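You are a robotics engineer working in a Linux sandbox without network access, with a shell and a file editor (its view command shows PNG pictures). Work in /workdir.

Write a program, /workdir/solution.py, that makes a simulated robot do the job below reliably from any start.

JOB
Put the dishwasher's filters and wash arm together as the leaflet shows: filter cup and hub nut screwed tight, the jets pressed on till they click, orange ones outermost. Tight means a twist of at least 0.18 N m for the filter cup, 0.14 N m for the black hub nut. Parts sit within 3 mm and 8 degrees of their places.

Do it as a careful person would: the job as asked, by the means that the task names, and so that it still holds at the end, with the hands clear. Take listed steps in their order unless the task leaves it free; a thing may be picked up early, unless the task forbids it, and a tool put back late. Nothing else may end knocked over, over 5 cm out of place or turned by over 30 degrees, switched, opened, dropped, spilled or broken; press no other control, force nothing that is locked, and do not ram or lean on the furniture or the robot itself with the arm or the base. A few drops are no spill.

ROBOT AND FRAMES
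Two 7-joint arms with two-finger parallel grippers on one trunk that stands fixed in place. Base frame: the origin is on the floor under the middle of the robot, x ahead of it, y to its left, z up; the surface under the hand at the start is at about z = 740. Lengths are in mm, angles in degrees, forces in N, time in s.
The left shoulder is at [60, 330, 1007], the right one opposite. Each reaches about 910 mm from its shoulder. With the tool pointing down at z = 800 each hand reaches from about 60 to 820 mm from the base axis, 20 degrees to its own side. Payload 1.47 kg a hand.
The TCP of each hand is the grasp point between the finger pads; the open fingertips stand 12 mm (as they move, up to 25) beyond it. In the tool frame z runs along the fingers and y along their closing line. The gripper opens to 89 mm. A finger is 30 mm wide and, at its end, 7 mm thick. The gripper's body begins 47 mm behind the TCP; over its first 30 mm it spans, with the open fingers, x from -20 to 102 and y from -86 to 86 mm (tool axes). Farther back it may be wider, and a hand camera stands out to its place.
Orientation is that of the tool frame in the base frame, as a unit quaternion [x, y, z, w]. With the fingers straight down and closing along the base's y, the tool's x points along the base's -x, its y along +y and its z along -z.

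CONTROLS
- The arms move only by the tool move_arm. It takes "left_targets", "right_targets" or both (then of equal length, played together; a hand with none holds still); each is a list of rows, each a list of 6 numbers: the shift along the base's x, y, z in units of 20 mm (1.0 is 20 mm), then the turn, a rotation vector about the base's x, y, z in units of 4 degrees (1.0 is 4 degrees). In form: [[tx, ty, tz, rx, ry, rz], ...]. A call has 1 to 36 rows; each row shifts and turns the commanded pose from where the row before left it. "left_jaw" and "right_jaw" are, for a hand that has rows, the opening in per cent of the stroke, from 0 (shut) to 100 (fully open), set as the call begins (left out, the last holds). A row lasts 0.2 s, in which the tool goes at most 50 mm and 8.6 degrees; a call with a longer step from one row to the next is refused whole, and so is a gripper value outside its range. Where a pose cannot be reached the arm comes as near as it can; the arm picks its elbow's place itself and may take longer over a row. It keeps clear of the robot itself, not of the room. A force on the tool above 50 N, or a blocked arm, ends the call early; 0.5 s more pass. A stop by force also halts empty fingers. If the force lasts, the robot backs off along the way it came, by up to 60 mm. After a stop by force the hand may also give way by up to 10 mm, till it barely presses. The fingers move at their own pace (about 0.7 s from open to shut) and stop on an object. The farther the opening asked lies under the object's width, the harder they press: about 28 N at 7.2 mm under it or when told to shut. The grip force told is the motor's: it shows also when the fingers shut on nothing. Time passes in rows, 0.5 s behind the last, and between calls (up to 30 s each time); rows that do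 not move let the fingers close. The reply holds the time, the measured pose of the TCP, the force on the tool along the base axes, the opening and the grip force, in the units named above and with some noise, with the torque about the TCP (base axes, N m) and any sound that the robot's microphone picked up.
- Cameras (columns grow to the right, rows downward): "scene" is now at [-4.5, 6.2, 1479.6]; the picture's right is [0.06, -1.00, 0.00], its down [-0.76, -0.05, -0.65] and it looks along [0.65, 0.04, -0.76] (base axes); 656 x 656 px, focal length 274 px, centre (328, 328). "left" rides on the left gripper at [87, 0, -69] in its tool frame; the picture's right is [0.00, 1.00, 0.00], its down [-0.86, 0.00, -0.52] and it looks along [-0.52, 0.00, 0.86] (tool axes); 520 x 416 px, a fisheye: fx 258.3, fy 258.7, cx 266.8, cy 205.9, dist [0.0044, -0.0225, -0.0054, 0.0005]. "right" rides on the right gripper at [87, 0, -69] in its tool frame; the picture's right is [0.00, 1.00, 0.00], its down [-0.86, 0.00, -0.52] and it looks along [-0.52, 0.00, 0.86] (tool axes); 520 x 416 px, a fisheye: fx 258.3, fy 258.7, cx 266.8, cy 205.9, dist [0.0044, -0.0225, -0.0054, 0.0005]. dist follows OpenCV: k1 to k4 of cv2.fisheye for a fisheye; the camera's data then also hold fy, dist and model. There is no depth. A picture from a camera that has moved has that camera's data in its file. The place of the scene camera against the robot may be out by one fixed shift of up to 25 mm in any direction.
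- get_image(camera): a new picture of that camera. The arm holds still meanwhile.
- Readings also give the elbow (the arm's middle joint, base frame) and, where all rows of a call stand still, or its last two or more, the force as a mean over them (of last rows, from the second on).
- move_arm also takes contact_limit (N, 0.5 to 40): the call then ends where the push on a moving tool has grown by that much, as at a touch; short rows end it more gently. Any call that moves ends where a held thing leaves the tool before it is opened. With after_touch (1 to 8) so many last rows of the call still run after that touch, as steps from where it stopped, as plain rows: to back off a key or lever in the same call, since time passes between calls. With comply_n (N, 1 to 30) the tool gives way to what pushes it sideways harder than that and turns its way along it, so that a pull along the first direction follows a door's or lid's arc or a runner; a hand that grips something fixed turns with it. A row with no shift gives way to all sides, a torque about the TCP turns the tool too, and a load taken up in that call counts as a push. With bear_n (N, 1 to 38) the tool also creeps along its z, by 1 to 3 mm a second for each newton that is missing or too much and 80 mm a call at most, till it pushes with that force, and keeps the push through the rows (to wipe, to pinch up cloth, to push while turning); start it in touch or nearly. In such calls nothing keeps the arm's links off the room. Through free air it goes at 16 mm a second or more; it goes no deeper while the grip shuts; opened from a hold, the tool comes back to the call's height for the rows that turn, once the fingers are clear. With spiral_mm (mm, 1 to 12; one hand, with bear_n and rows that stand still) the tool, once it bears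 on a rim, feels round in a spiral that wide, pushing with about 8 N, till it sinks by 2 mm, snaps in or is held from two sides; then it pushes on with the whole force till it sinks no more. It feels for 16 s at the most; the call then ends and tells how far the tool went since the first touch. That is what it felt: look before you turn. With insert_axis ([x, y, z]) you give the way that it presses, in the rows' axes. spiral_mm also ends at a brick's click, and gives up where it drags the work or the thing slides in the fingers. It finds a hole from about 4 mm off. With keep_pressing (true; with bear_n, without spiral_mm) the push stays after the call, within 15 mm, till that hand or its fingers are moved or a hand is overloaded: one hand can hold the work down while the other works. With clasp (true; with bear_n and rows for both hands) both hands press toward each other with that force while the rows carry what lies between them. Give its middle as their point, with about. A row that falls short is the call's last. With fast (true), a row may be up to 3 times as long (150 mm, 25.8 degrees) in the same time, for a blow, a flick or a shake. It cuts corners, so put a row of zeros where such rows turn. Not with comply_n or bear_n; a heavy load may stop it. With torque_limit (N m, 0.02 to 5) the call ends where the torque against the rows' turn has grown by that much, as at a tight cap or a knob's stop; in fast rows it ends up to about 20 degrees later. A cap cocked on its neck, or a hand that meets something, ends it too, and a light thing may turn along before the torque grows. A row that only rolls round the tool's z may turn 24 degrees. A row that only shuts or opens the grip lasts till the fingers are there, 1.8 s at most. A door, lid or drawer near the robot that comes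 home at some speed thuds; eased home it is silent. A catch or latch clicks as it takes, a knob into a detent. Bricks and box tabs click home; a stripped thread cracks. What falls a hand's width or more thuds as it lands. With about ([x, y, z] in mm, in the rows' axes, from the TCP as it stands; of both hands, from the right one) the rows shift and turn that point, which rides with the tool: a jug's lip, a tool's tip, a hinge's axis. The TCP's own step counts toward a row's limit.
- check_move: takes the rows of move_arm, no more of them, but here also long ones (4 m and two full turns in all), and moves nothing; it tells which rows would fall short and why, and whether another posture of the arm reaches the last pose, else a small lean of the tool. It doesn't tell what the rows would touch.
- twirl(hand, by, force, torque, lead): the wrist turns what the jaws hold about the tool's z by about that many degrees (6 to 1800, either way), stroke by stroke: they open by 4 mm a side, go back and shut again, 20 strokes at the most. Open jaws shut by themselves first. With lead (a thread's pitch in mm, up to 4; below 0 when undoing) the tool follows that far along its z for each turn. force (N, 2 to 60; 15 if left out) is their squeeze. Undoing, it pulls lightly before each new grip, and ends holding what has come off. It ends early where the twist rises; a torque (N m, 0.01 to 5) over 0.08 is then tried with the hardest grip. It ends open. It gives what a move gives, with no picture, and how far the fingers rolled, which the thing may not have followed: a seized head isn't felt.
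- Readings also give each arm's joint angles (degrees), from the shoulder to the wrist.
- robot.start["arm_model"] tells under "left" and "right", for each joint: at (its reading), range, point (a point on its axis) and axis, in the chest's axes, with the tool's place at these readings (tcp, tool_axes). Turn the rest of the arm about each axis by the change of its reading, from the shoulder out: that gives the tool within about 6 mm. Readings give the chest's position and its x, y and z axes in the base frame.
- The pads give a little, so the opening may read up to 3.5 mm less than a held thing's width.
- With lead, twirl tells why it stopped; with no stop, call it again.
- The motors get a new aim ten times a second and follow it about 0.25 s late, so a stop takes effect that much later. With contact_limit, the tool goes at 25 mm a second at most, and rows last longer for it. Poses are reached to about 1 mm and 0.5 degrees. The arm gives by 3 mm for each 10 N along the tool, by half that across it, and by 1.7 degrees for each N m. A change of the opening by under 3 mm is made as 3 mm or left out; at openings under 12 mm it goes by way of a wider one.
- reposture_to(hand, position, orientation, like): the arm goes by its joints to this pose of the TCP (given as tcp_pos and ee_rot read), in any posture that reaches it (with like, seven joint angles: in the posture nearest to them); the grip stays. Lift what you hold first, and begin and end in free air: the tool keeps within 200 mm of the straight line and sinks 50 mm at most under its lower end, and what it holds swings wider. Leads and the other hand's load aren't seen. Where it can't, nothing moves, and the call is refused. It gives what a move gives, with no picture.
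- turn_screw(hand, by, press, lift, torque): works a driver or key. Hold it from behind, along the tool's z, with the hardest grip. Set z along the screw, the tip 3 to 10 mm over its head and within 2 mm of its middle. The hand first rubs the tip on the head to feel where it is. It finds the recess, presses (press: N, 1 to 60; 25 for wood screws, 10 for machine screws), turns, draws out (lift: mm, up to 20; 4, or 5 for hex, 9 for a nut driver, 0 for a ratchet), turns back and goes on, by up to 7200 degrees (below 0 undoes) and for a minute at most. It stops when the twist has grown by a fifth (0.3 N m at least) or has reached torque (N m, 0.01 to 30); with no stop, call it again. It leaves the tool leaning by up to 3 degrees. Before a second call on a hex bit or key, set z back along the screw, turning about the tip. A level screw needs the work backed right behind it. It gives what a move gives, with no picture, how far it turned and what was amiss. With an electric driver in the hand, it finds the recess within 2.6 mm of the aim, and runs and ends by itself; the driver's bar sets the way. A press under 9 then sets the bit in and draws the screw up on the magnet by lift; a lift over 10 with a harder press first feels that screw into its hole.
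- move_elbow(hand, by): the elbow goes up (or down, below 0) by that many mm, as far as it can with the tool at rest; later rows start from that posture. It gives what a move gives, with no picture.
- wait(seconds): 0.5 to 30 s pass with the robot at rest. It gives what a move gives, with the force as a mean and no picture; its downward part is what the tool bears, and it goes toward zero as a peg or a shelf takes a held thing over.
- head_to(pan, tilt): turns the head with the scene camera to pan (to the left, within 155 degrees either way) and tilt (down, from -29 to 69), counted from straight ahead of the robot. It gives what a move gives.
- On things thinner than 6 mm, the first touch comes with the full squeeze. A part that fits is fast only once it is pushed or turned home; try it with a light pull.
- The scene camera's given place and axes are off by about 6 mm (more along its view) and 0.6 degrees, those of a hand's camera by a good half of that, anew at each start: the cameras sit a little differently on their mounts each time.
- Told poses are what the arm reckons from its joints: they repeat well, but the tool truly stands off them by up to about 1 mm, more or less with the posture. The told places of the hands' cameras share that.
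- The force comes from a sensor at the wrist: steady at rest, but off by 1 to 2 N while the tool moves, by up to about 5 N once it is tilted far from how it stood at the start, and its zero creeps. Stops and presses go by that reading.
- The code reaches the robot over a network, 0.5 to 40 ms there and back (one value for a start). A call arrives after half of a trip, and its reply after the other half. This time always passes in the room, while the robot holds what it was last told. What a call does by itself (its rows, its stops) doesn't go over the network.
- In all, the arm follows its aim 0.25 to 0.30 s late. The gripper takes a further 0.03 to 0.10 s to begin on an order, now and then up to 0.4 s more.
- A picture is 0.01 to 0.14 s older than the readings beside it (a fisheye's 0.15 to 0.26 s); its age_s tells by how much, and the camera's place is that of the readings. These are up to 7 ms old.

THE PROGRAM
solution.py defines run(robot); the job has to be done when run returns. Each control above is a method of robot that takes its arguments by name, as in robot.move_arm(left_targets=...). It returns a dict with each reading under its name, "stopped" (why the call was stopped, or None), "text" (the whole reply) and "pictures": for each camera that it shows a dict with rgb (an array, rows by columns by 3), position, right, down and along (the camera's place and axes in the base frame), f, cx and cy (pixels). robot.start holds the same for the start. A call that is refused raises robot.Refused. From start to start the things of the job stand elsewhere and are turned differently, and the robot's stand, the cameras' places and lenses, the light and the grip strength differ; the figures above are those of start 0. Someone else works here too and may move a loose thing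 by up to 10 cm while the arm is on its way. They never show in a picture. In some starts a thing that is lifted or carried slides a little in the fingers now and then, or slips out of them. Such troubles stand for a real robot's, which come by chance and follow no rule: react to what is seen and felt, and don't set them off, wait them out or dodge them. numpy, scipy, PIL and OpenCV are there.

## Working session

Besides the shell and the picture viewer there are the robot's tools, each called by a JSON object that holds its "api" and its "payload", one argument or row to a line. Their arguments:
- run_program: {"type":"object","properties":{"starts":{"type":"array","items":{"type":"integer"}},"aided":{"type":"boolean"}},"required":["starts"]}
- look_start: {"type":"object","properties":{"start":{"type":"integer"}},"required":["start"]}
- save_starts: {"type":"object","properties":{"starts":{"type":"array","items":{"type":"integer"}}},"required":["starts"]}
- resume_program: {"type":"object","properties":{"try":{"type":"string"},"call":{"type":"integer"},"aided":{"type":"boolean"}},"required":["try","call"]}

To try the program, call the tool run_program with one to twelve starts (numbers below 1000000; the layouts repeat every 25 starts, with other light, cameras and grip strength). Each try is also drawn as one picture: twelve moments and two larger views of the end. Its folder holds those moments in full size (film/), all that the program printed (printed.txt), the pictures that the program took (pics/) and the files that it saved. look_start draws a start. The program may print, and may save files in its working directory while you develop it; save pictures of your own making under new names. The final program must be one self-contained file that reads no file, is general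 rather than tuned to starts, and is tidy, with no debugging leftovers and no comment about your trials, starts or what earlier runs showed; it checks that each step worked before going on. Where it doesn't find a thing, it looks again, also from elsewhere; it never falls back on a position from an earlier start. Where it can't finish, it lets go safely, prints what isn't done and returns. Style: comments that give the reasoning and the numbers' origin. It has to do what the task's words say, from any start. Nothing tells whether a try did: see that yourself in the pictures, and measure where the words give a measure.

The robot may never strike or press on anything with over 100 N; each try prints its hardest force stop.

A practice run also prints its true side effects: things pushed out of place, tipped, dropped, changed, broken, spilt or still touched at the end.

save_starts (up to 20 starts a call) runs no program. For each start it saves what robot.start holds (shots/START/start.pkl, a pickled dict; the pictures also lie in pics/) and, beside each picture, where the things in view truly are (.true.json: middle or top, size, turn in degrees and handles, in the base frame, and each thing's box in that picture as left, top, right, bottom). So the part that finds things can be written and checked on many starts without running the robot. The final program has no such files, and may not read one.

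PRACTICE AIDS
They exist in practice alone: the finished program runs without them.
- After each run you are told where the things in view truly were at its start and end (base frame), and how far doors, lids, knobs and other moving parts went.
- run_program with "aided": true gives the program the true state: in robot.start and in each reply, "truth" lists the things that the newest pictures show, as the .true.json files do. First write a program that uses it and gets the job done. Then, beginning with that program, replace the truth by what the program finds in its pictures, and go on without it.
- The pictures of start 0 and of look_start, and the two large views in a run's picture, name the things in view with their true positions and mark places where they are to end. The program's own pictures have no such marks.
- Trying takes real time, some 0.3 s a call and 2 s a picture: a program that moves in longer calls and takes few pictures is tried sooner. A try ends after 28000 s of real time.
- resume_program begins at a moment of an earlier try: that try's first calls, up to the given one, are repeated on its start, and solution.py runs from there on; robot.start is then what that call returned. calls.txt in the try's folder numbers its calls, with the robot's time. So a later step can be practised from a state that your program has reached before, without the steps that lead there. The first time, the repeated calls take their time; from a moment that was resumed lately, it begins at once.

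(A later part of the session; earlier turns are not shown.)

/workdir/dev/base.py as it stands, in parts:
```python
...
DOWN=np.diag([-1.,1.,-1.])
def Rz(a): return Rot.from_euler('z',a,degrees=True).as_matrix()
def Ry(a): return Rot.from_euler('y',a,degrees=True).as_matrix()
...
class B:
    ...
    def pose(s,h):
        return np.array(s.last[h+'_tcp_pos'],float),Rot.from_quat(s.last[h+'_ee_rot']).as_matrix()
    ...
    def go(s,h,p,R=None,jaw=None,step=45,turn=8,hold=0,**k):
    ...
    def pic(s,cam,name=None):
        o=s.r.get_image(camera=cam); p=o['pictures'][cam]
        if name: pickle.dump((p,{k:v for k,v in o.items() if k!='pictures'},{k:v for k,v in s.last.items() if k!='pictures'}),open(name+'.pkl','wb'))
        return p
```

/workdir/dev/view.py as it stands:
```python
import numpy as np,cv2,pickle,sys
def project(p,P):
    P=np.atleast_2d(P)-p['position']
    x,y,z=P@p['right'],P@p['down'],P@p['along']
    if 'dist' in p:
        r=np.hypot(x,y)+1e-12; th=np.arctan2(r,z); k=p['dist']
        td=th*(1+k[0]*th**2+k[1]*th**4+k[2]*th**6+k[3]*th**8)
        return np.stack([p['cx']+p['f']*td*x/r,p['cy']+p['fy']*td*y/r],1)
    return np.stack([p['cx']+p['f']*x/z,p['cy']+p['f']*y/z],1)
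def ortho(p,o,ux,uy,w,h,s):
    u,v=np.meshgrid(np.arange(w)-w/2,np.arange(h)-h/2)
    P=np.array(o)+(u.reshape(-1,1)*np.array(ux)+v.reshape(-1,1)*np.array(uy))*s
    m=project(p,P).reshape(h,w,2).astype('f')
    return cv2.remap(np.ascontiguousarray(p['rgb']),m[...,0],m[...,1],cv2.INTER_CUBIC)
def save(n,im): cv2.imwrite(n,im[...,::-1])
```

{"api": "run_program", "payload": {
  "starts": [8]
}}

```text
start 8: the program ran to its end; ended at 73 s after 43 calls; force stops 0; side effects: none; picture: runs/006_start8/film.png
truly, at the start (base frame, mm): dishwasher sump middle [469.0, -7.0, 796.0], turned 143.0 degrees; steel filter screen middle [489.0, 233.0, 750.0], turned -106.0 degrees; blue strainer middle [655.0, 44.0, 754.0], turned 30.0 degrees; green bearing ring middle [752.0, 309.0, 744.0], turned -174.0 degrees; white wash arm middle [633.0, -201.0, 751.0], turned -88.0 degrees; filter cup middle [576.0, 366.0, 760.0], turned 111.0 degrees; black hub nut middle [715.0, -183.0, 749.0], turned -39.0 degrees; yellow jet middle [550.0, -320.0, 747.0], turned 55.0 degrees; yellow jet middle [449.0, -183.0, 747.0], turned 86.0 degrees; orange jet middle [340.0, -204.0, 747.0], turned 9.0 degrees; orange jet middle [552.0, -160.0, 747.0], turned 130.0 degrees
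truly, at the end (base frame, mm): dishwasher sump middle [469.0, -7.0, 796.0], turned 143.0 degrees; steel filter screen middle [489.0, 233.0, 750.0], turned -106.0 degrees; blue strainer middle [655.0, 44.0, 754.0], turned 30.0 degrees; green bearing ring middle [752.0, 309.0, 744.0], turned -174.0 degrees; white wash arm middle [633.0, -201.0, 751.0], turned -88.0 degrees; filter cup middle [576.0, 366.0, 760.0], turned 111.0 degrees; black hub nut middle [715.0, -183.0, 749.0], turned -39.0 degrees; yellow jet middle [550.0, -320.0, 747.0], turned 55.0 degrees; yellow jet middle [449.0, -183.0, 747.0], turned 86.0 degrees; orange jet middle [340.0, -204.0, 747.0], turned 9.0 degrees; orange jet middle [552.0, -160.0, 747.0], turned 130.0 degrees; leaflet middle [865.0, 46.0, 873.0], turned -90.0 degrees
]] None
((500, 300, 950), 90) 50.3 [499.5, 299.3, 950.2] [0.708, -0.707, 0.0, 0.0] [32.4, -5.0, -27.7, 124.7, -2.7, 59.7, -83.8] [91.1, 339.0, 1302.9] [[90.0, -260.0]] None
t: 54.1
left_tcp_pos: [500.0, 299.8, 949.4]
left_ee_rot: [0.642, 0.767, 0.0, -0.001]
left_ft_force: [0.4, -0.3, -0.2]
left_ft_torque: [0.05, 0.07, 0.01]
left_grip_width: 88.8
left_grip_force: 0.0
left_joint angles: [-88.4, -41.8, 77.4, 121.7, 42.3, 74.4, 71.2]
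left_elbow: [105.9, 142.2, 1232.9]
right_tcp_pos: [301.0, -449.6, 1049.5]
right_ee_rot: [0.001, 1.0, 0.0, 0.0]
right_ft_force: [0.1, -0.2, -0.1]
right_ft_torque: [0.03, 0.01, 0.0]
right_grip_width: 88.8
right_grip_force: 0.0
right_joint angles: [52.3, -70.7, -40.2, 134.3, -39.4, 106.5, -156.4]
right_elbow: [-74.1, -559.0, 1142.1]
chest position: [-0.0, -0.1, 1007.0]
chest axes: [[1.0, 0.0, 0.0], [0.0, 1.0, 0.0], [0.0, 0.0, 1.0]]
head pan, tilt: [2.7, 54.2]
elbow 55.1 [499.9, 299.8, 949.8] [0.643, 0.766, 0.001, -0.001] [-92.9, -54.5, 75.1, 120.3, 52.2, 83.5, 64.1] [121.9, 101.9, 1188.2] [] None
roll 57.7 [500.2, 299.9, 949.7] [-0.341, 0.94, 0.0, -0.001] [-61.0, -9.5, 62.4, 124.5, 9.7, 60.3, -143.9] [89.1, 286.1, 1300.0] [[30.0, -360.0]] None
far 60.2 [755.4, 299.2, 950.5] [-0.342, 0.94, 0.002, 0.001] [-3.4, 66.2, 37.3, 19.6, -34.3, 97.7, -131.6] [345.8, 314.9, 1087.0] [[40.0, -310.0]] None
t: 60.2
left_tcp_pos: [755.4, 299.2, 950.5]
left_ee_rot: [-0.342, 0.94, 0.002, 0.001]
left_ft_force: [0.5, 0.0, -0.4]
left_ft_torque: [0.01, 0.09, 0.0]
left_grip_width: 88.8
left_grip_force: 0.1
left_joint angles: [-3.4, 66.2, 37.3, 19.6, -34.3, 97.7, -131.6]
left_elbow: [345.8, 314.9, 1087.0]
left hand out of reach, approached as far as the arm can: row 6 (row 6: the arm is stretched; short by 33.0 mm and 0.0 degrees)
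right_tcp_pos: [301.0, -449.6, 1049.6]
right_ee_rot: [0.001, 1.0, 0.0, 0.0]
right_ft_force: [0.1, -0.2, -0.1]
right_ft_torque: [0.03, 0.01, 0.0]
right_grip_width: 88.8
right_grip_force: 0.1
right_joint angles: [52.3, -70.7, -40.2, 134.3, -39.4, 106.5, -156.4]
right_elbow: [-74.1, -559.0, 1142.1]
left joints allow a turn about the tool's z of: [40.0, -310.0]
chest position: [-0.0, -0.1, 1007.0]
chest axes: [[1.0, 0.0, 0.0], [0.0, 1.0, 0.0], [0.0, 0.0, 1.0]]
head pan, tilt: [2.7, 54.2]
back 61.7 [675.6, 299.2, 950.3] [-0.341, 0.94, 0.0, 0.004] [-33.7, 41.1, 54.8, 78.3, -33.6, 77.0, -118.7] [263.1, 414.0, 1207.9] [[60.0, -310.0]] None
0 63.1 0.0 22.4
100 64.5 88.8 0.0
50 65.8 44.9 0.0
20 66.8 17.5 0.1
10 68.0 9.6 0.0
30 69.0 26.9 0.0
```

```bash
cd /workdir; head -24 runs/006_start8/printed.txt | cut -c1-900; python - <<'E'
import sys; sys.path.insert(0,'/workdir/dev')
from view import *
def L(n): return pickle.load(open(f'/workdir/runs/006_start8/{n}.pkl','rb'))[0]['rgb']
a=np.hstack([L('sl'),L('sr')]); b=np.hstack([L('jaw0')[::-1,::-1],L('jaw20')[::-1,::-1],L('jaw50')[::-1,::-1]])
a=np.pad(a,((0,0),(0,b.shape[1]-a.shape[1]),(0,0)))
save('/tmp/a.png',np.vstack([a,b]))
E
```

```text
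{'stopped': None, 'text': 'left hand would fall short: row 2, 3, 4 (row 2: the arm is stretched; short by 91.0 mm and 0.0 degrees; no clear posture reaches the last pose from here; it does with the tool turned by [-10.0, -28.0, 0.0] degrees about the base axes)', 'left hand would fall short': 'row 2, 3, 4 (row 2: the arm is stretched; short by 91.0 mm and 0.0 degrees; no clear posture reaches the last pose from here; it does with the tool turned by [-10.0, -28.0, 0.0] degrees about the base axes)', 'pictures': {}}
{'stopped': None, 'text': 'every row is in reach', 'every row is in reach': '', 'pictures': {}}
{'stopped': None, 'text': 'every row is in reach', 'every row is in reach': '', 'pictures': {}}
{'stopped': None, 'text': 'left hand would fall short: row 1 (row 1: the arm would meet the other arm; short by 96.0 mm and 0.0 degrees; no clear posture reaches the last pose from here; it does with the tool turned by [0.0, -30.0, 0.0] degrees about the base axes)', 'left hand would fall short': 'row 1 (row 1: the arm would meet the other arm; short by 96.0 mm and 0.0 degrees; no clear posture reaches the last pose from here; it does with the tool turned by [0.0, -30.0, 0.0] degrees about the base axes)', 'pictures': {}}
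park 2.7 [299.9, -449.7, 1049.5] [0.001, 1.0, 0.0, 0.0] [52.3, -70.8, -40.1, 134.4, -39.4, 106.6, -156.3] [-74.0, -559.0, 1140.9] [[360.0, -60.0]] None
((500, 300, 950), 0) 4.7 [500.7, 300.4, 950.1] [0.001, 1.0, -0.001, -0.001] [18.3, -4.3, -14.1, 124.4, -1.1, 59.8, -175.3] [91.1, 333.1, 1303.2] [[0.0, -350.0]] None
((500, 300, 950), 90) 7.7 [499.0, 300.2, 950.2] [0.708, -0.706, -0.001, -0.001] [14.3, -4.6, -10.1, 124.8, -1.0, 59.6, -85.2] [90.0, 331.8, 1303.0] [[90.0, -260.0]] None
((500, 300, 950), 180) 10.7 [499.9, 300.4, 950.5] [1.0, 0.001, -0.001, 0.0] [10.4, -4.3, -6.4, 124.6, -0.6, 59.8, 4.4] [90.8, 330.0, 1302.9] [[180.0, -170.0]] None
((500, 0, 950), 180) 12.6 [500.5, -0.5, 949.2] [1.0, -0.001, -0.001, -0.002] [28.1, 16.6, 10.0, 99.0, -3.2, 64.8, 39.0] [172.9, 258.9, 1272.9] [[220.0, -140.0]] None
((650, 50, 950), 180) 14.0 [649.3, 50.3, 951.3] [1.0, -0.003, 0.0, 0.004] [21.3, 39.0, 6.4, 64.7, -3.6, 76.4, 26.8] [267.0, 243.0, 1202.0] [[220.0, -160.0]] None
((700, 150, 900), 180) 16.0 [700.7, 148.7, 900.0] [1.0, 0.002, 0.004, 0.002] [13.1, 43.3, 4.4, 65.8, -3.1, 70.6, 17.5] [291.9, 272.0, 1183.9] [[210.0, -170.0]] None
((700, 150, 900), 90) 19.0 [698.6, 149.5, 899.3] [-0.706, 0.708, 0.0, 0.002] [3.9, 44.4, 19.7, 66.1, -14.6, 71.6, -67.2] [298.8, 296.0, 1182.0] [[120.0, -260.0]] None
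((700, 150, 900), 0) 22.8 [700.0, 150.8, 900.0] [-0.003, 1.0, -0.003, 0.003] [-4.5, 47.6, 34.4, 65.4, -25.6, 73.7, -151.8] [306.9, 320.1, 1173.2] [[30.0, -350.0]] None
((700, 150, 900), -30) 24.3 [700.3, 150.2, 899.4] [0.262, 0.965, 0.003, -0.003] [-13.0, 56.3, 55.8, 62.2, -44.4, 81.5, -175.5] [323.0, 346.1, 1144.9] [[0.0, -360.0]] None
((400, -100, 950), -30) 26.6 [400.3, -99.6, 950.1] [0.257, 0.966, 0.0, 0.002] [-4.4, 33.9, 70.4, 98.4, -33.7, 72.0, -135.8] [241.0, 293.8, 1240.1] [[50.0, -330.0]] None
((400, -100, 950), 90) 30.2 [399.7, -100.4, 950.7] [0.708, -0.706, -0.002, -0.001] [11.4, 22.0, 47.2, 99.0, -17.4, 66.9, -26.3] [192.3, 264.1, 1265.0] [[170.0, -210.0]] None
((400, -100, 950), 180) 33.2 [399.9, -100.9, 949.9] [1.0, 0.001, 0.001, -0.002] [22.1, 18.7, 34.1, 99.4, -11.6, 65.5, 59.8] [174.0, 251.9, 1270.9] [[260.0, -120.0]] None
((400, -100, 950), 260) 35.9 [400.1, -99.2, 949.3] [0.768, 0.641, 0.001, -0.001] [31.5, 16.8, 22.8, 99.9, -7.2, 64.7, 136.3] [161.1, 244.0, 1273.1] [[340.0, -40.0]] None
((400, 400, 950), 260) 39.7 [400.4, 399.3, 950.9] [0.765, 0.644, 0.001, 0.002] [1.1, -23.4, -11.7, 142.2, -5.1, 60.8, 73.0] [-9.0, 342.0, 1296.0] [[300.0, -110.0]] None
((400, 400, 950), 330) 42.9 [399.7, 401.0, 949.9] [0.26, 0.965, 0.0, 0.002] [-11.7, -23.0, -0.2, 142.4, 0.0, 60.4, 138.0] [-5.0, 316.9, 1296.9] [[360.0, -40.0]] None
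((400, 400, 950), 180) 47.3 [400.1, 399.4, 949.8] [1.0, 0.0, 0.001, -0.001] [13.6, -25.0, -23.0, 142.2, -10.9, 61.4, -2.2] [-13.0, 368.9, 1292.9] [[220.0, -190.0]] None
((500, 300, 950), 90) 50.3 [499.5, 299.3, 950.2] [0.708, -0.707, 0.0, 0.0] [32.4, -5.0, -27.7, 124.7, -2.7, 59.7, -83.8] [91.1, 339.0, 1302.9] [[90.0, -260.0]] None
t: 54.1
left_tcp_pos: [500.0, 299.8, 949.4]
```

View /tmp/a.png

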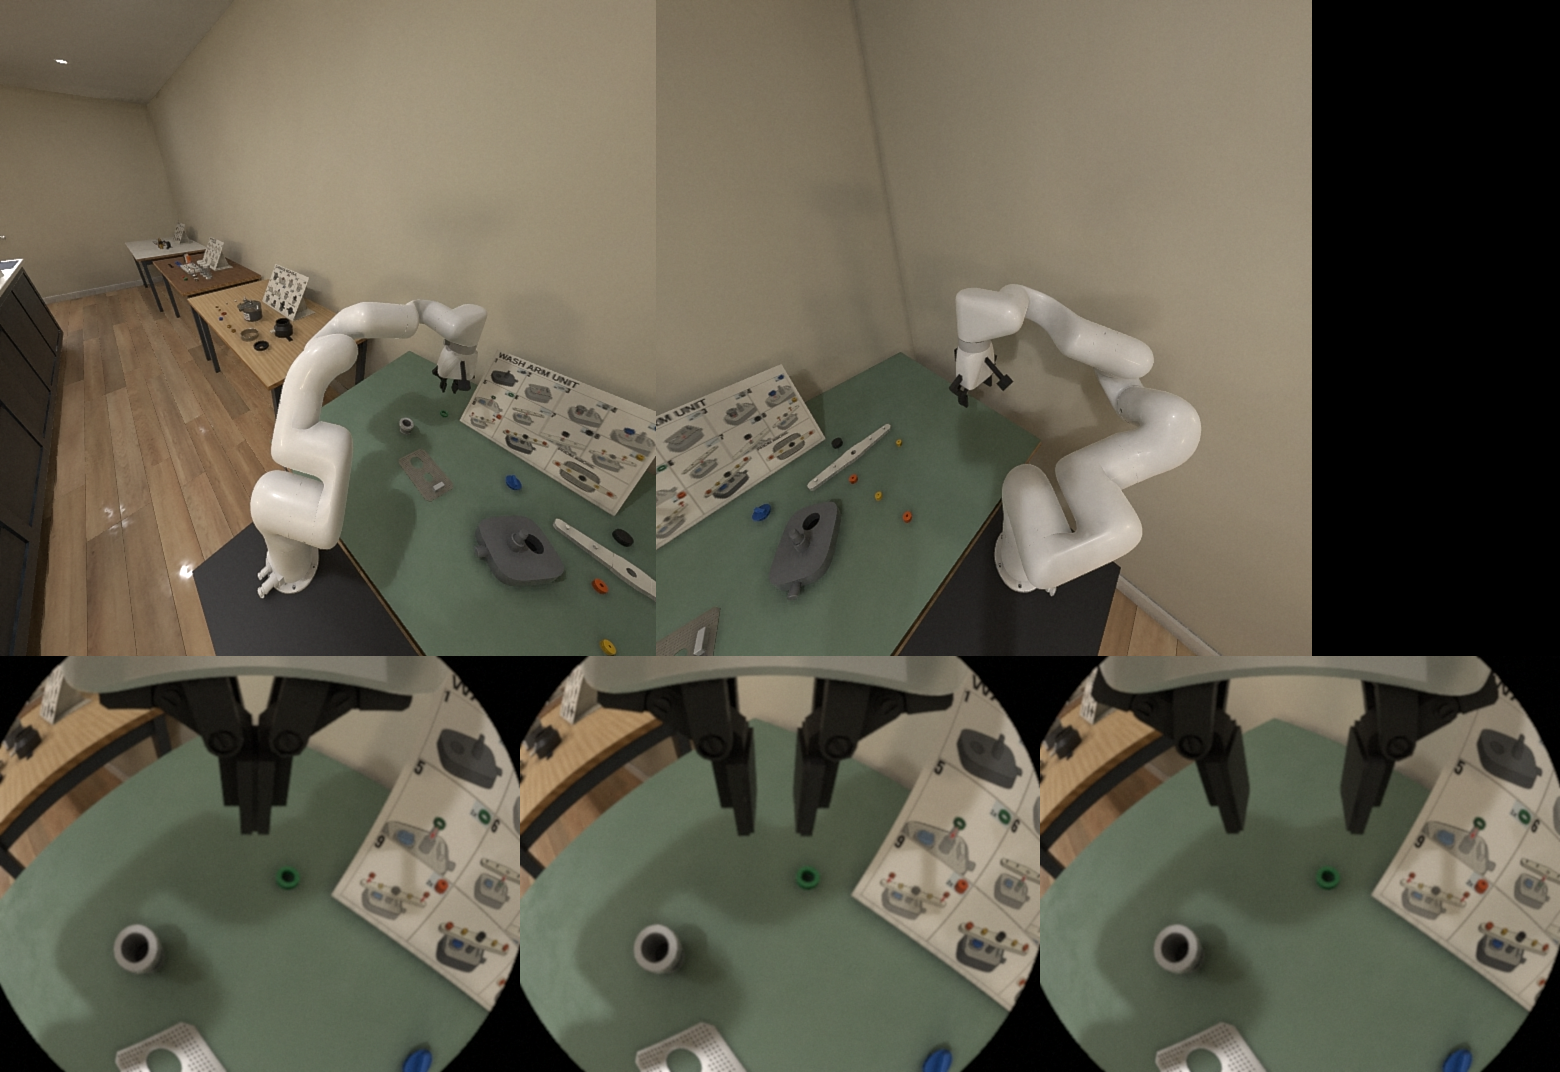

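```bash
cd /workdir; cat dev/base.py > solution.py; cat >> solution.py <<'E'
CAM=np.array([87,0,-69.])
def run(robot):
    b=B(robot)
    def look(h,tgt,dist,tilt,yaw,name,zmin=0):
        R=Rz(yaw)@Ry(31-tilt)@DOWN
        al=R@np.array([-.5165,0,.8563])
        p=np.array(tgt)-al*dist-R@CAM
        if p[2]<zmin: p=p-al*(zmin-p[2])/-al[2]
        o=b.go(h,p,R,hold=2)
        print(name,np.round(p),b.pose(h)[0])
        b.pic(h,name)
    b.go('right',(380,-450,1000))
    i=0
    for tilt,yaws in ((31,(-30,20,70,120,170,220,260)),(5,(240,170,100,30)),(55,(0,60,120,180,240))):
        for y in yaws:
            look('left',(469,-7,790),170,tilt,y,f'L_sump{i}',885); i+=1
    b.go('left',(480,200,950),Rz(120)@DOWN)
    b.go('left',(480,200,950),Rz(20)@DOWN)
    for n,c,d,z in (('screen',(489,233,745),150,800),('cup',(576,366,765),130,810),('strainer',(640,44,755),130,800)):
        for i,(t,y) in enumerate(((31,10),(60,30),(20,70),(31,130),(31,70))):
            if n=='strainer': y-=30
            look('left',c,d,t,y,f'L_{n}{i}',z)
        p,R=b.pose('left'); b.go('left',p+[0,0,100])
    b.go('left',(600,300,900),DOWN)
    for i,(t,y) in enumerate(((50,-10),(65,10),(65,-20),(45,30))):
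        look('left',(745,309,745),125,t,y,f'L_ring{i}',790)
    b.go('left',(600,300,950),DOWN)
    b.go('left',(380,450,1000),Rz(30)@DOWN)
    for n,c,d,z in (('arm',(633,-201,755),170,800),('armend',(633,-290,755),125,790),('nut',(690,-183,750),120,790),('jet',(420,-190,750),130,790)):
        for i,(t,y) in enumerate(((31,10),(60,0),(31,-60),(31,-120),(50,-60))):
            if n=='jet': y-=50
            look('right',c,d,t,y,f'R_{n}{i}',z)
        p,R=b.pose('right'); b.go('right',p+[0,0,100])
    b.go('right',(450,-100,950),Rz(0)@DOWN)
    for i,y in enumerate((30,-60,-150,-240)):
        look('right',(469,-7,790),170,31,y,f'R_sump{i}',885)
E
```

```text
(no output)
```

{"api": "run_program", "payload": {
  "starts": [8]
}}

```text
start 8: the program ran to its end; ended at 177 s after 132 calls; force stops 0; side effects: none; picture: runs/007_start8/film.png
truly, at the start (base frame, mm): dishwasher sump middle [469.0, -7.0, 796.0], turned 143.0 degrees; steel filter screen middle [489.0, 233.0, 750.0], turned -106.0 degrees; blue strainer middle [655.0, 44.0, 754.0], turned 30.0 degrees; green bearing ring middle [752.0, 309.0, 744.0], turned -174.0 degrees; white wash arm middle [633.0, -201.0, 751.0], turned -88.0 degrees; filter cup middle [576.0, 366.0, 760.0], turned 111.0 degrees; black hub nut middle [715.0, -183.0, 749.0], turned -39.0 degrees; yellow jet middle [550.0, -320.0, 747.0], turned 55.0 degrees; yellow jet middle [449.0, -183.0, 747.0], turned 86.0 degrees; orange jet middle [340.0, -204.0, 747.0], turned 9.0 degrees; orange jet middle [552.0, -160.0, 747.0], turned 130.0 degrees
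truly, at the end (base frame, mm): dishwasher sump middle [469.0, -7.0, 796.0], turned 143.0 degrees; steel filter screen middle [489.0, 233.0, 750.0], turned -106.0 degrees; blue strainer middle [655.0, 44.0, 754.0], turned 30.0 degrees; green bearing ring middle [752.0, 309.0, 744.0], turned -174.0 degrees; white wash arm middle [633.0, -201.0, 751.0], turned -88.0 degrees; filter cup middle [576.0, 366.0, 760.0], turned 111.0 degrees; black hub nut middle [715.0, -183.0, 749.0], turned -39.0 degrees; yellow jet middle [449.0, -183.0, 747.0], turned 86.0 degrees; orange jet middle [340.0, -204.0, 747.0], turned 9.0 degrees; orange jet middle [552.0, -160.0, 747.0], turned 130.0 degrees; leaflet middle [865.0, 46.0, 873.0], turned -90.0 degrees
_sump7 [454. -33. 885.] [453.3 -34.4 885.3]
L_sump8 [439.  -2. 885.] [438.5  -1.2 885.7]
L_sump9 [464.  23. 885.] [463.8  21.8 884.7]
L_sump10 [495.   8. 885.] [495.8   9.4 884.3]
L_sump11 [401.  -7. 885.] [400.3  -7.5 885. ]
L_sump12 [435. -66. 885.] [434.7 -65.7 885.2]
L_sump13 [503. -66. 885.] [503.9 -65.8 884.6]
L_sump14 [537.  -7. 885.] [537.6  -7.7 885. ]
L_sump15 [503.  52. 885.] [503.2  52.1 884.9]
L_screen0 [498. 235. 804.] [498.5 235.2 803.6]
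L_screen1 [471. 223. 802.] [471.4 222.7 802.1]
L_screen2 [496. 252. 802.] [496.6 251.8 801.5]
L_screen3 [483. 240. 804.] [483.4 241.6 804.4]
L_screen4 [492. 242. 804.] [491.9 240.9 805.1]
L_cup0 [594. 369. 810.] [593.6 369.5 809.8]
L_cup1 [573. 364. 812.] [573.7 364.8 812.3]
L_cup2 [585. 389. 810.] [584.5 389.9 809.7]
L_cup3 [564. 380. 810.] [564.5 379.5 809.4]
L_cup4 [582. 383. 810.] [582.4 383.9 810.6]
L_strainer0 [657.  38. 800.] [657.8  38.2 800.2]
L_strainer1 [637.  44. 802.] [636.8  44.4 801.6]
L_strainer2 [659.  60. 800.] [659.3  60.1 799.9]
L_strainer3 [637.  62. 800.] [637.   61.2 800.1]
L_strainer4 [654.  56. 800.] [653.4  56.1 800. ]
L_ring0 [752. 308. 790.] [751.7 307.7 789.5]
L_ring1 [740. 308. 790.] [740.6 308.4 789.9]
L_ring2 [741. 311. 790.] [741.3 310.  789.5]
L_ring3 [754. 314. 790.] [753.5 314.5 790.6]
R_arm0 [ 632. -201.  832.] [ 631.7 -200.8  832. ]
R_arm1 [ 595. -201.  822.] [ 595.1 -200.8  821.5]
R_arm2 [ 633. -200.  832.] [ 632.7 -199.6  831. ]
R_arm3 [ 633. -200.  832.] [ 634.1 -200.7  832.1]
R_arm4 [ 620. -179.  827.] [ 620.1 -179.5  827.2]
R_armend0 [ 655. -286.  793.] [ 654.7 -285.7  792.5]
R_armend1 [ 634. -290.  799.] [ 634.4 -289.8  799.4]
R_armend2 [ 644. -309.  793.] [ 643.8 -310.   793.3]
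R_armend3 [ 622. -309.  793.] [ 622.1 -309.7  793.3]
R_armend4 [ 637. -298.  798.] [ 636.9 -297.7  798.7]
R_nut0 [ 711. -179.  790.] [ 711.3 -179.   789.3]
R_nut1 [ 696. -183.  792.] [ 695.6 -183.   792.2]
R_nut2 [ 701. -201.  790.] [ 700.9 -200.8  789.3]
R_nut3 [ 679. -201.  790.] [ 679.1 -201.7  790.9]
R_nut4 [ 696. -194.  790.] [ 696.6 -193.7  789.9]
R_jet0 [ 435. -203.  792.] [ 435.7 -202.1  792.2]
R_jet1 [ 418. -188.  797.] [ 418.2 -187.7  797.1]
R_jet2 [ 413. -209.  792.] [ 413.2 -208.3  792.5]
R_jet3 [ 400. -193.  792.] [ 400.6 -193.7  792.4]
R_jet4 [ 418. -195.  796.] [ 417.7 -193.9  796.3]
R_sump0 [459. -13. 885.] [457.7 -12.6 884.5]
R_sump1 [463.   3. 885.] [462.5   2.9 885.4]
R_sump2 [479.  -1. 885.] [ 4.796e+02 -6.000e-01  8.850e+02]
R_sump3 [475. -17. 885.] [474.5 -17.9 885.4]
```

```bash
cd /workdir; cat >> dev/view.py <<'E'
def load(run,n): return pickle.load(open(f'/workdir/runs/{run}/{n}.pkl','rb'))[0]
def crop(p,P,half=80,z=3,gain=1.3):
    u,v=project(p,P)[0]
    M=np.array([[-1/z,0,u+half],[0,-1/z,v+half]])
    im=cv2.warpAffine(p['rgb'],M,(int(2*half*z),int(2*half*z)),flags=cv2.INTER_CUBIC|cv2.WARP_INVERSE_MAP)
    return np.clip(im*gain,0,255).astype('u1')
def grid(ims,n):
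    ims=list(ims)
    while len(ims)%n: ims.append(np.zeros_like(ims[0]))
    return np.vstack([np.hstack(ims[i:i+n]) for i in range(0,len(ims),n)])
E
python - <<'E'
import sys; sys.path.insert(0,'/workdir/dev')
from view import *
r='007_start8'
ims=[crop(load(r,f'L_sump{i}'),(469,-7,800),150,1.6) for i in (0,2,7,9,11,12,13,14)]
ims+=[crop(load(r,n),P,60,4) for n,P in (('L_cup1',(576,366,760)),('L_strainer1',(655,44,754)),('L_ring1',(752,309,744)),('R_nut1',(715,-183,749)))]
save('/tmp/a.png',grid(ims,4))
E
```

```text
(no output)
```

View /tmp/a.png

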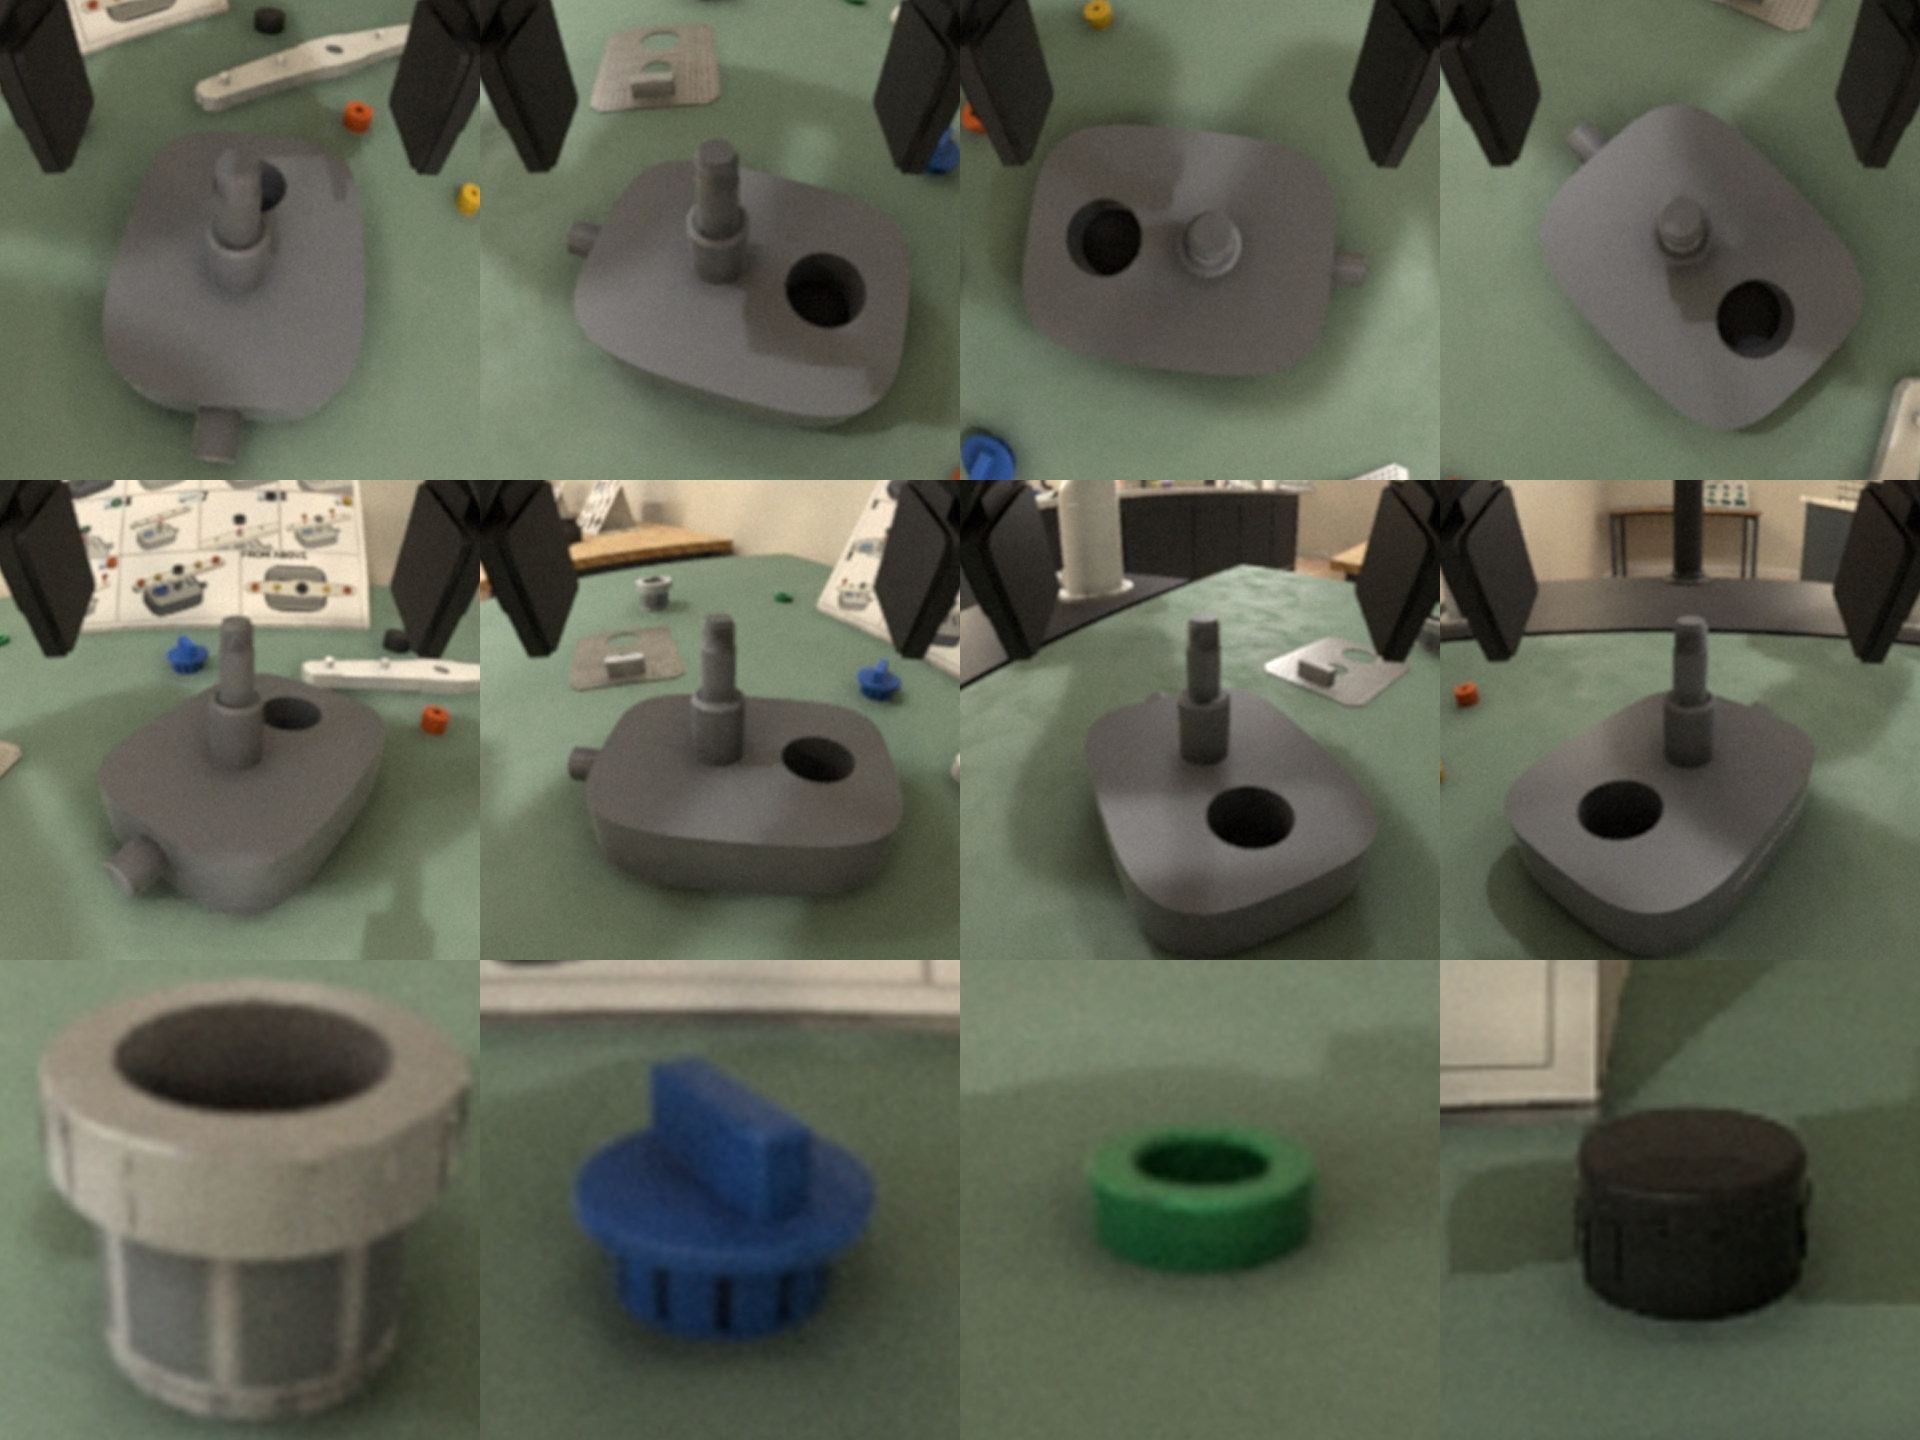

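```bash
cd /workdir; python - <<'E'
import sys; sys.path.insert(0,'/workdir/dev')
from view import *
from scipy.spatial.transform import Rotation as Rot
for s in range(0,25,4):
    st=pickle.load(open(f'shots/{s}/start.pkl','rb'))
    for h in ('left','right'):
        p=st['pictures'][h]; R=Rot.from_quat(st[h+'_ee_rot']).as_matrix()
        print(s,h,np.round(R.T@(p['position']-st[h+'_tcp_pos']),1),np.round(R.T@p['along'],4),np.round(R.T@p['right'],4))
r='007_start8'
def O(n,c,yaw,w,h,s=.25):
    a=np.radians(yaw); im=ortho(load(r,n),c,(np.cos(a),np.sin(a),0),(np.sin(a),-np.cos(a),0),w,h,s)
    im=np.clip(im*1.4,0,255).astype('u1')
    for k in range(-20,21):
        x=int(w/2+k*10/s); y=int(h/2+k*10/s)
        cv2.line(im,(x,h//2-(8 if k%5==0 else 3)),(x,h//2+(8 if k%5==0 else 3)),(255,0,0),1); cv2.line(im,(w//2-(8 if k%5==0 else 3),y),(w//2+(8 if k%5==0 else 3),y),(255,0,0),1)
    return im
a=[O('L_sump7',(469,-7,785),143,800,560),O('L_sump9',(469,-7,785),143,800,560),O('L_screen2',(489,233,742),-106,800,560),O('L_screen0',(489,233,742),-106,800,560)]
save('/tmp/a.png',np.vstack([grid(a,2),O('R_arm0',(633,-201,755),-88,1600,320,.2),O('R_arm2',(633,-201,755),-88,1600,320,.2)]))
E
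```

```text
0 left [ 85.9   1.3 -69.4] [-5.166e-01 -6.000e-04  8.563e-01] [7.0e-04 1.0e+00 1.1e-03]
0 right [ 86.5   0.3 -69.7] [-5.164e-01 -8.000e-04  8.564e-01] [-5.e-04  1.e+00  6.e-04]
4 left [ 87.3  -1.4 -69.4] [-5.175e-01  6.000e-04  8.557e-01] [1.4e-03 1.0e+00 1.0e-04]
4 right [ 86.5  -0.7 -69.7] [-5.164e-01  7.000e-04  8.563e-01] [1.6e-03 1.0e+00 1.0e-04]
8 left [ 85.3   0.5 -69.5] [-0.5176  0.001   0.8556] [ 4.e-04  1.e+00 -9.e-04]
8 right [ 86.3   0.  -69.7] [-0.5174  0.0012  0.8558] [ 1.4e-03  1.0e+00 -6.0e-04]
12 left [ 88.5  -1.  -70. ] [-5.160e-01  5.000e-04  8.566e-01] [1.5e-03 1.0e+00 3.0e-04]
12 right [ 87.3  -0.4 -70. ] [-5.148e-01 -1.000e-04  8.573e-01] [8.e-04 1.e+00 5.e-04]
16 left [ 87.4  -1.5 -69.4] [-5.165e-01 -5.000e-04  8.564e-01] [-2.e-04  1.e+00  5.e-04]
16 right [ 86.8  -0.3 -69.9] [-5.158e-01  2.000e-04  8.567e-01] [-3.e-04  1.e+00 -4.e-04]
20 left [ 86.2   1.5 -69.3] [-5.165e-01 -4.000e-04  8.563e-01] [-7.e-04  1.e+00  1.e-04]
20 right [ 86.8   0.2 -69.6] [-5.166e-01 -5.000e-04  8.562e-01] [-1.3e-03  1.0e+00 -2.0e-04]
24 left [ 85.3  -0.2 -69.4] [-5.166e-01  5.000e-04  8.562e-01] [ 6.e-04  1.e+00 -2.e-04]
24 right [ 86.4  -0.3 -69.7] [-5.162e-01 -2.000e-04  8.564e-01] [6.e-04 1.e+00 6.e-04]
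```

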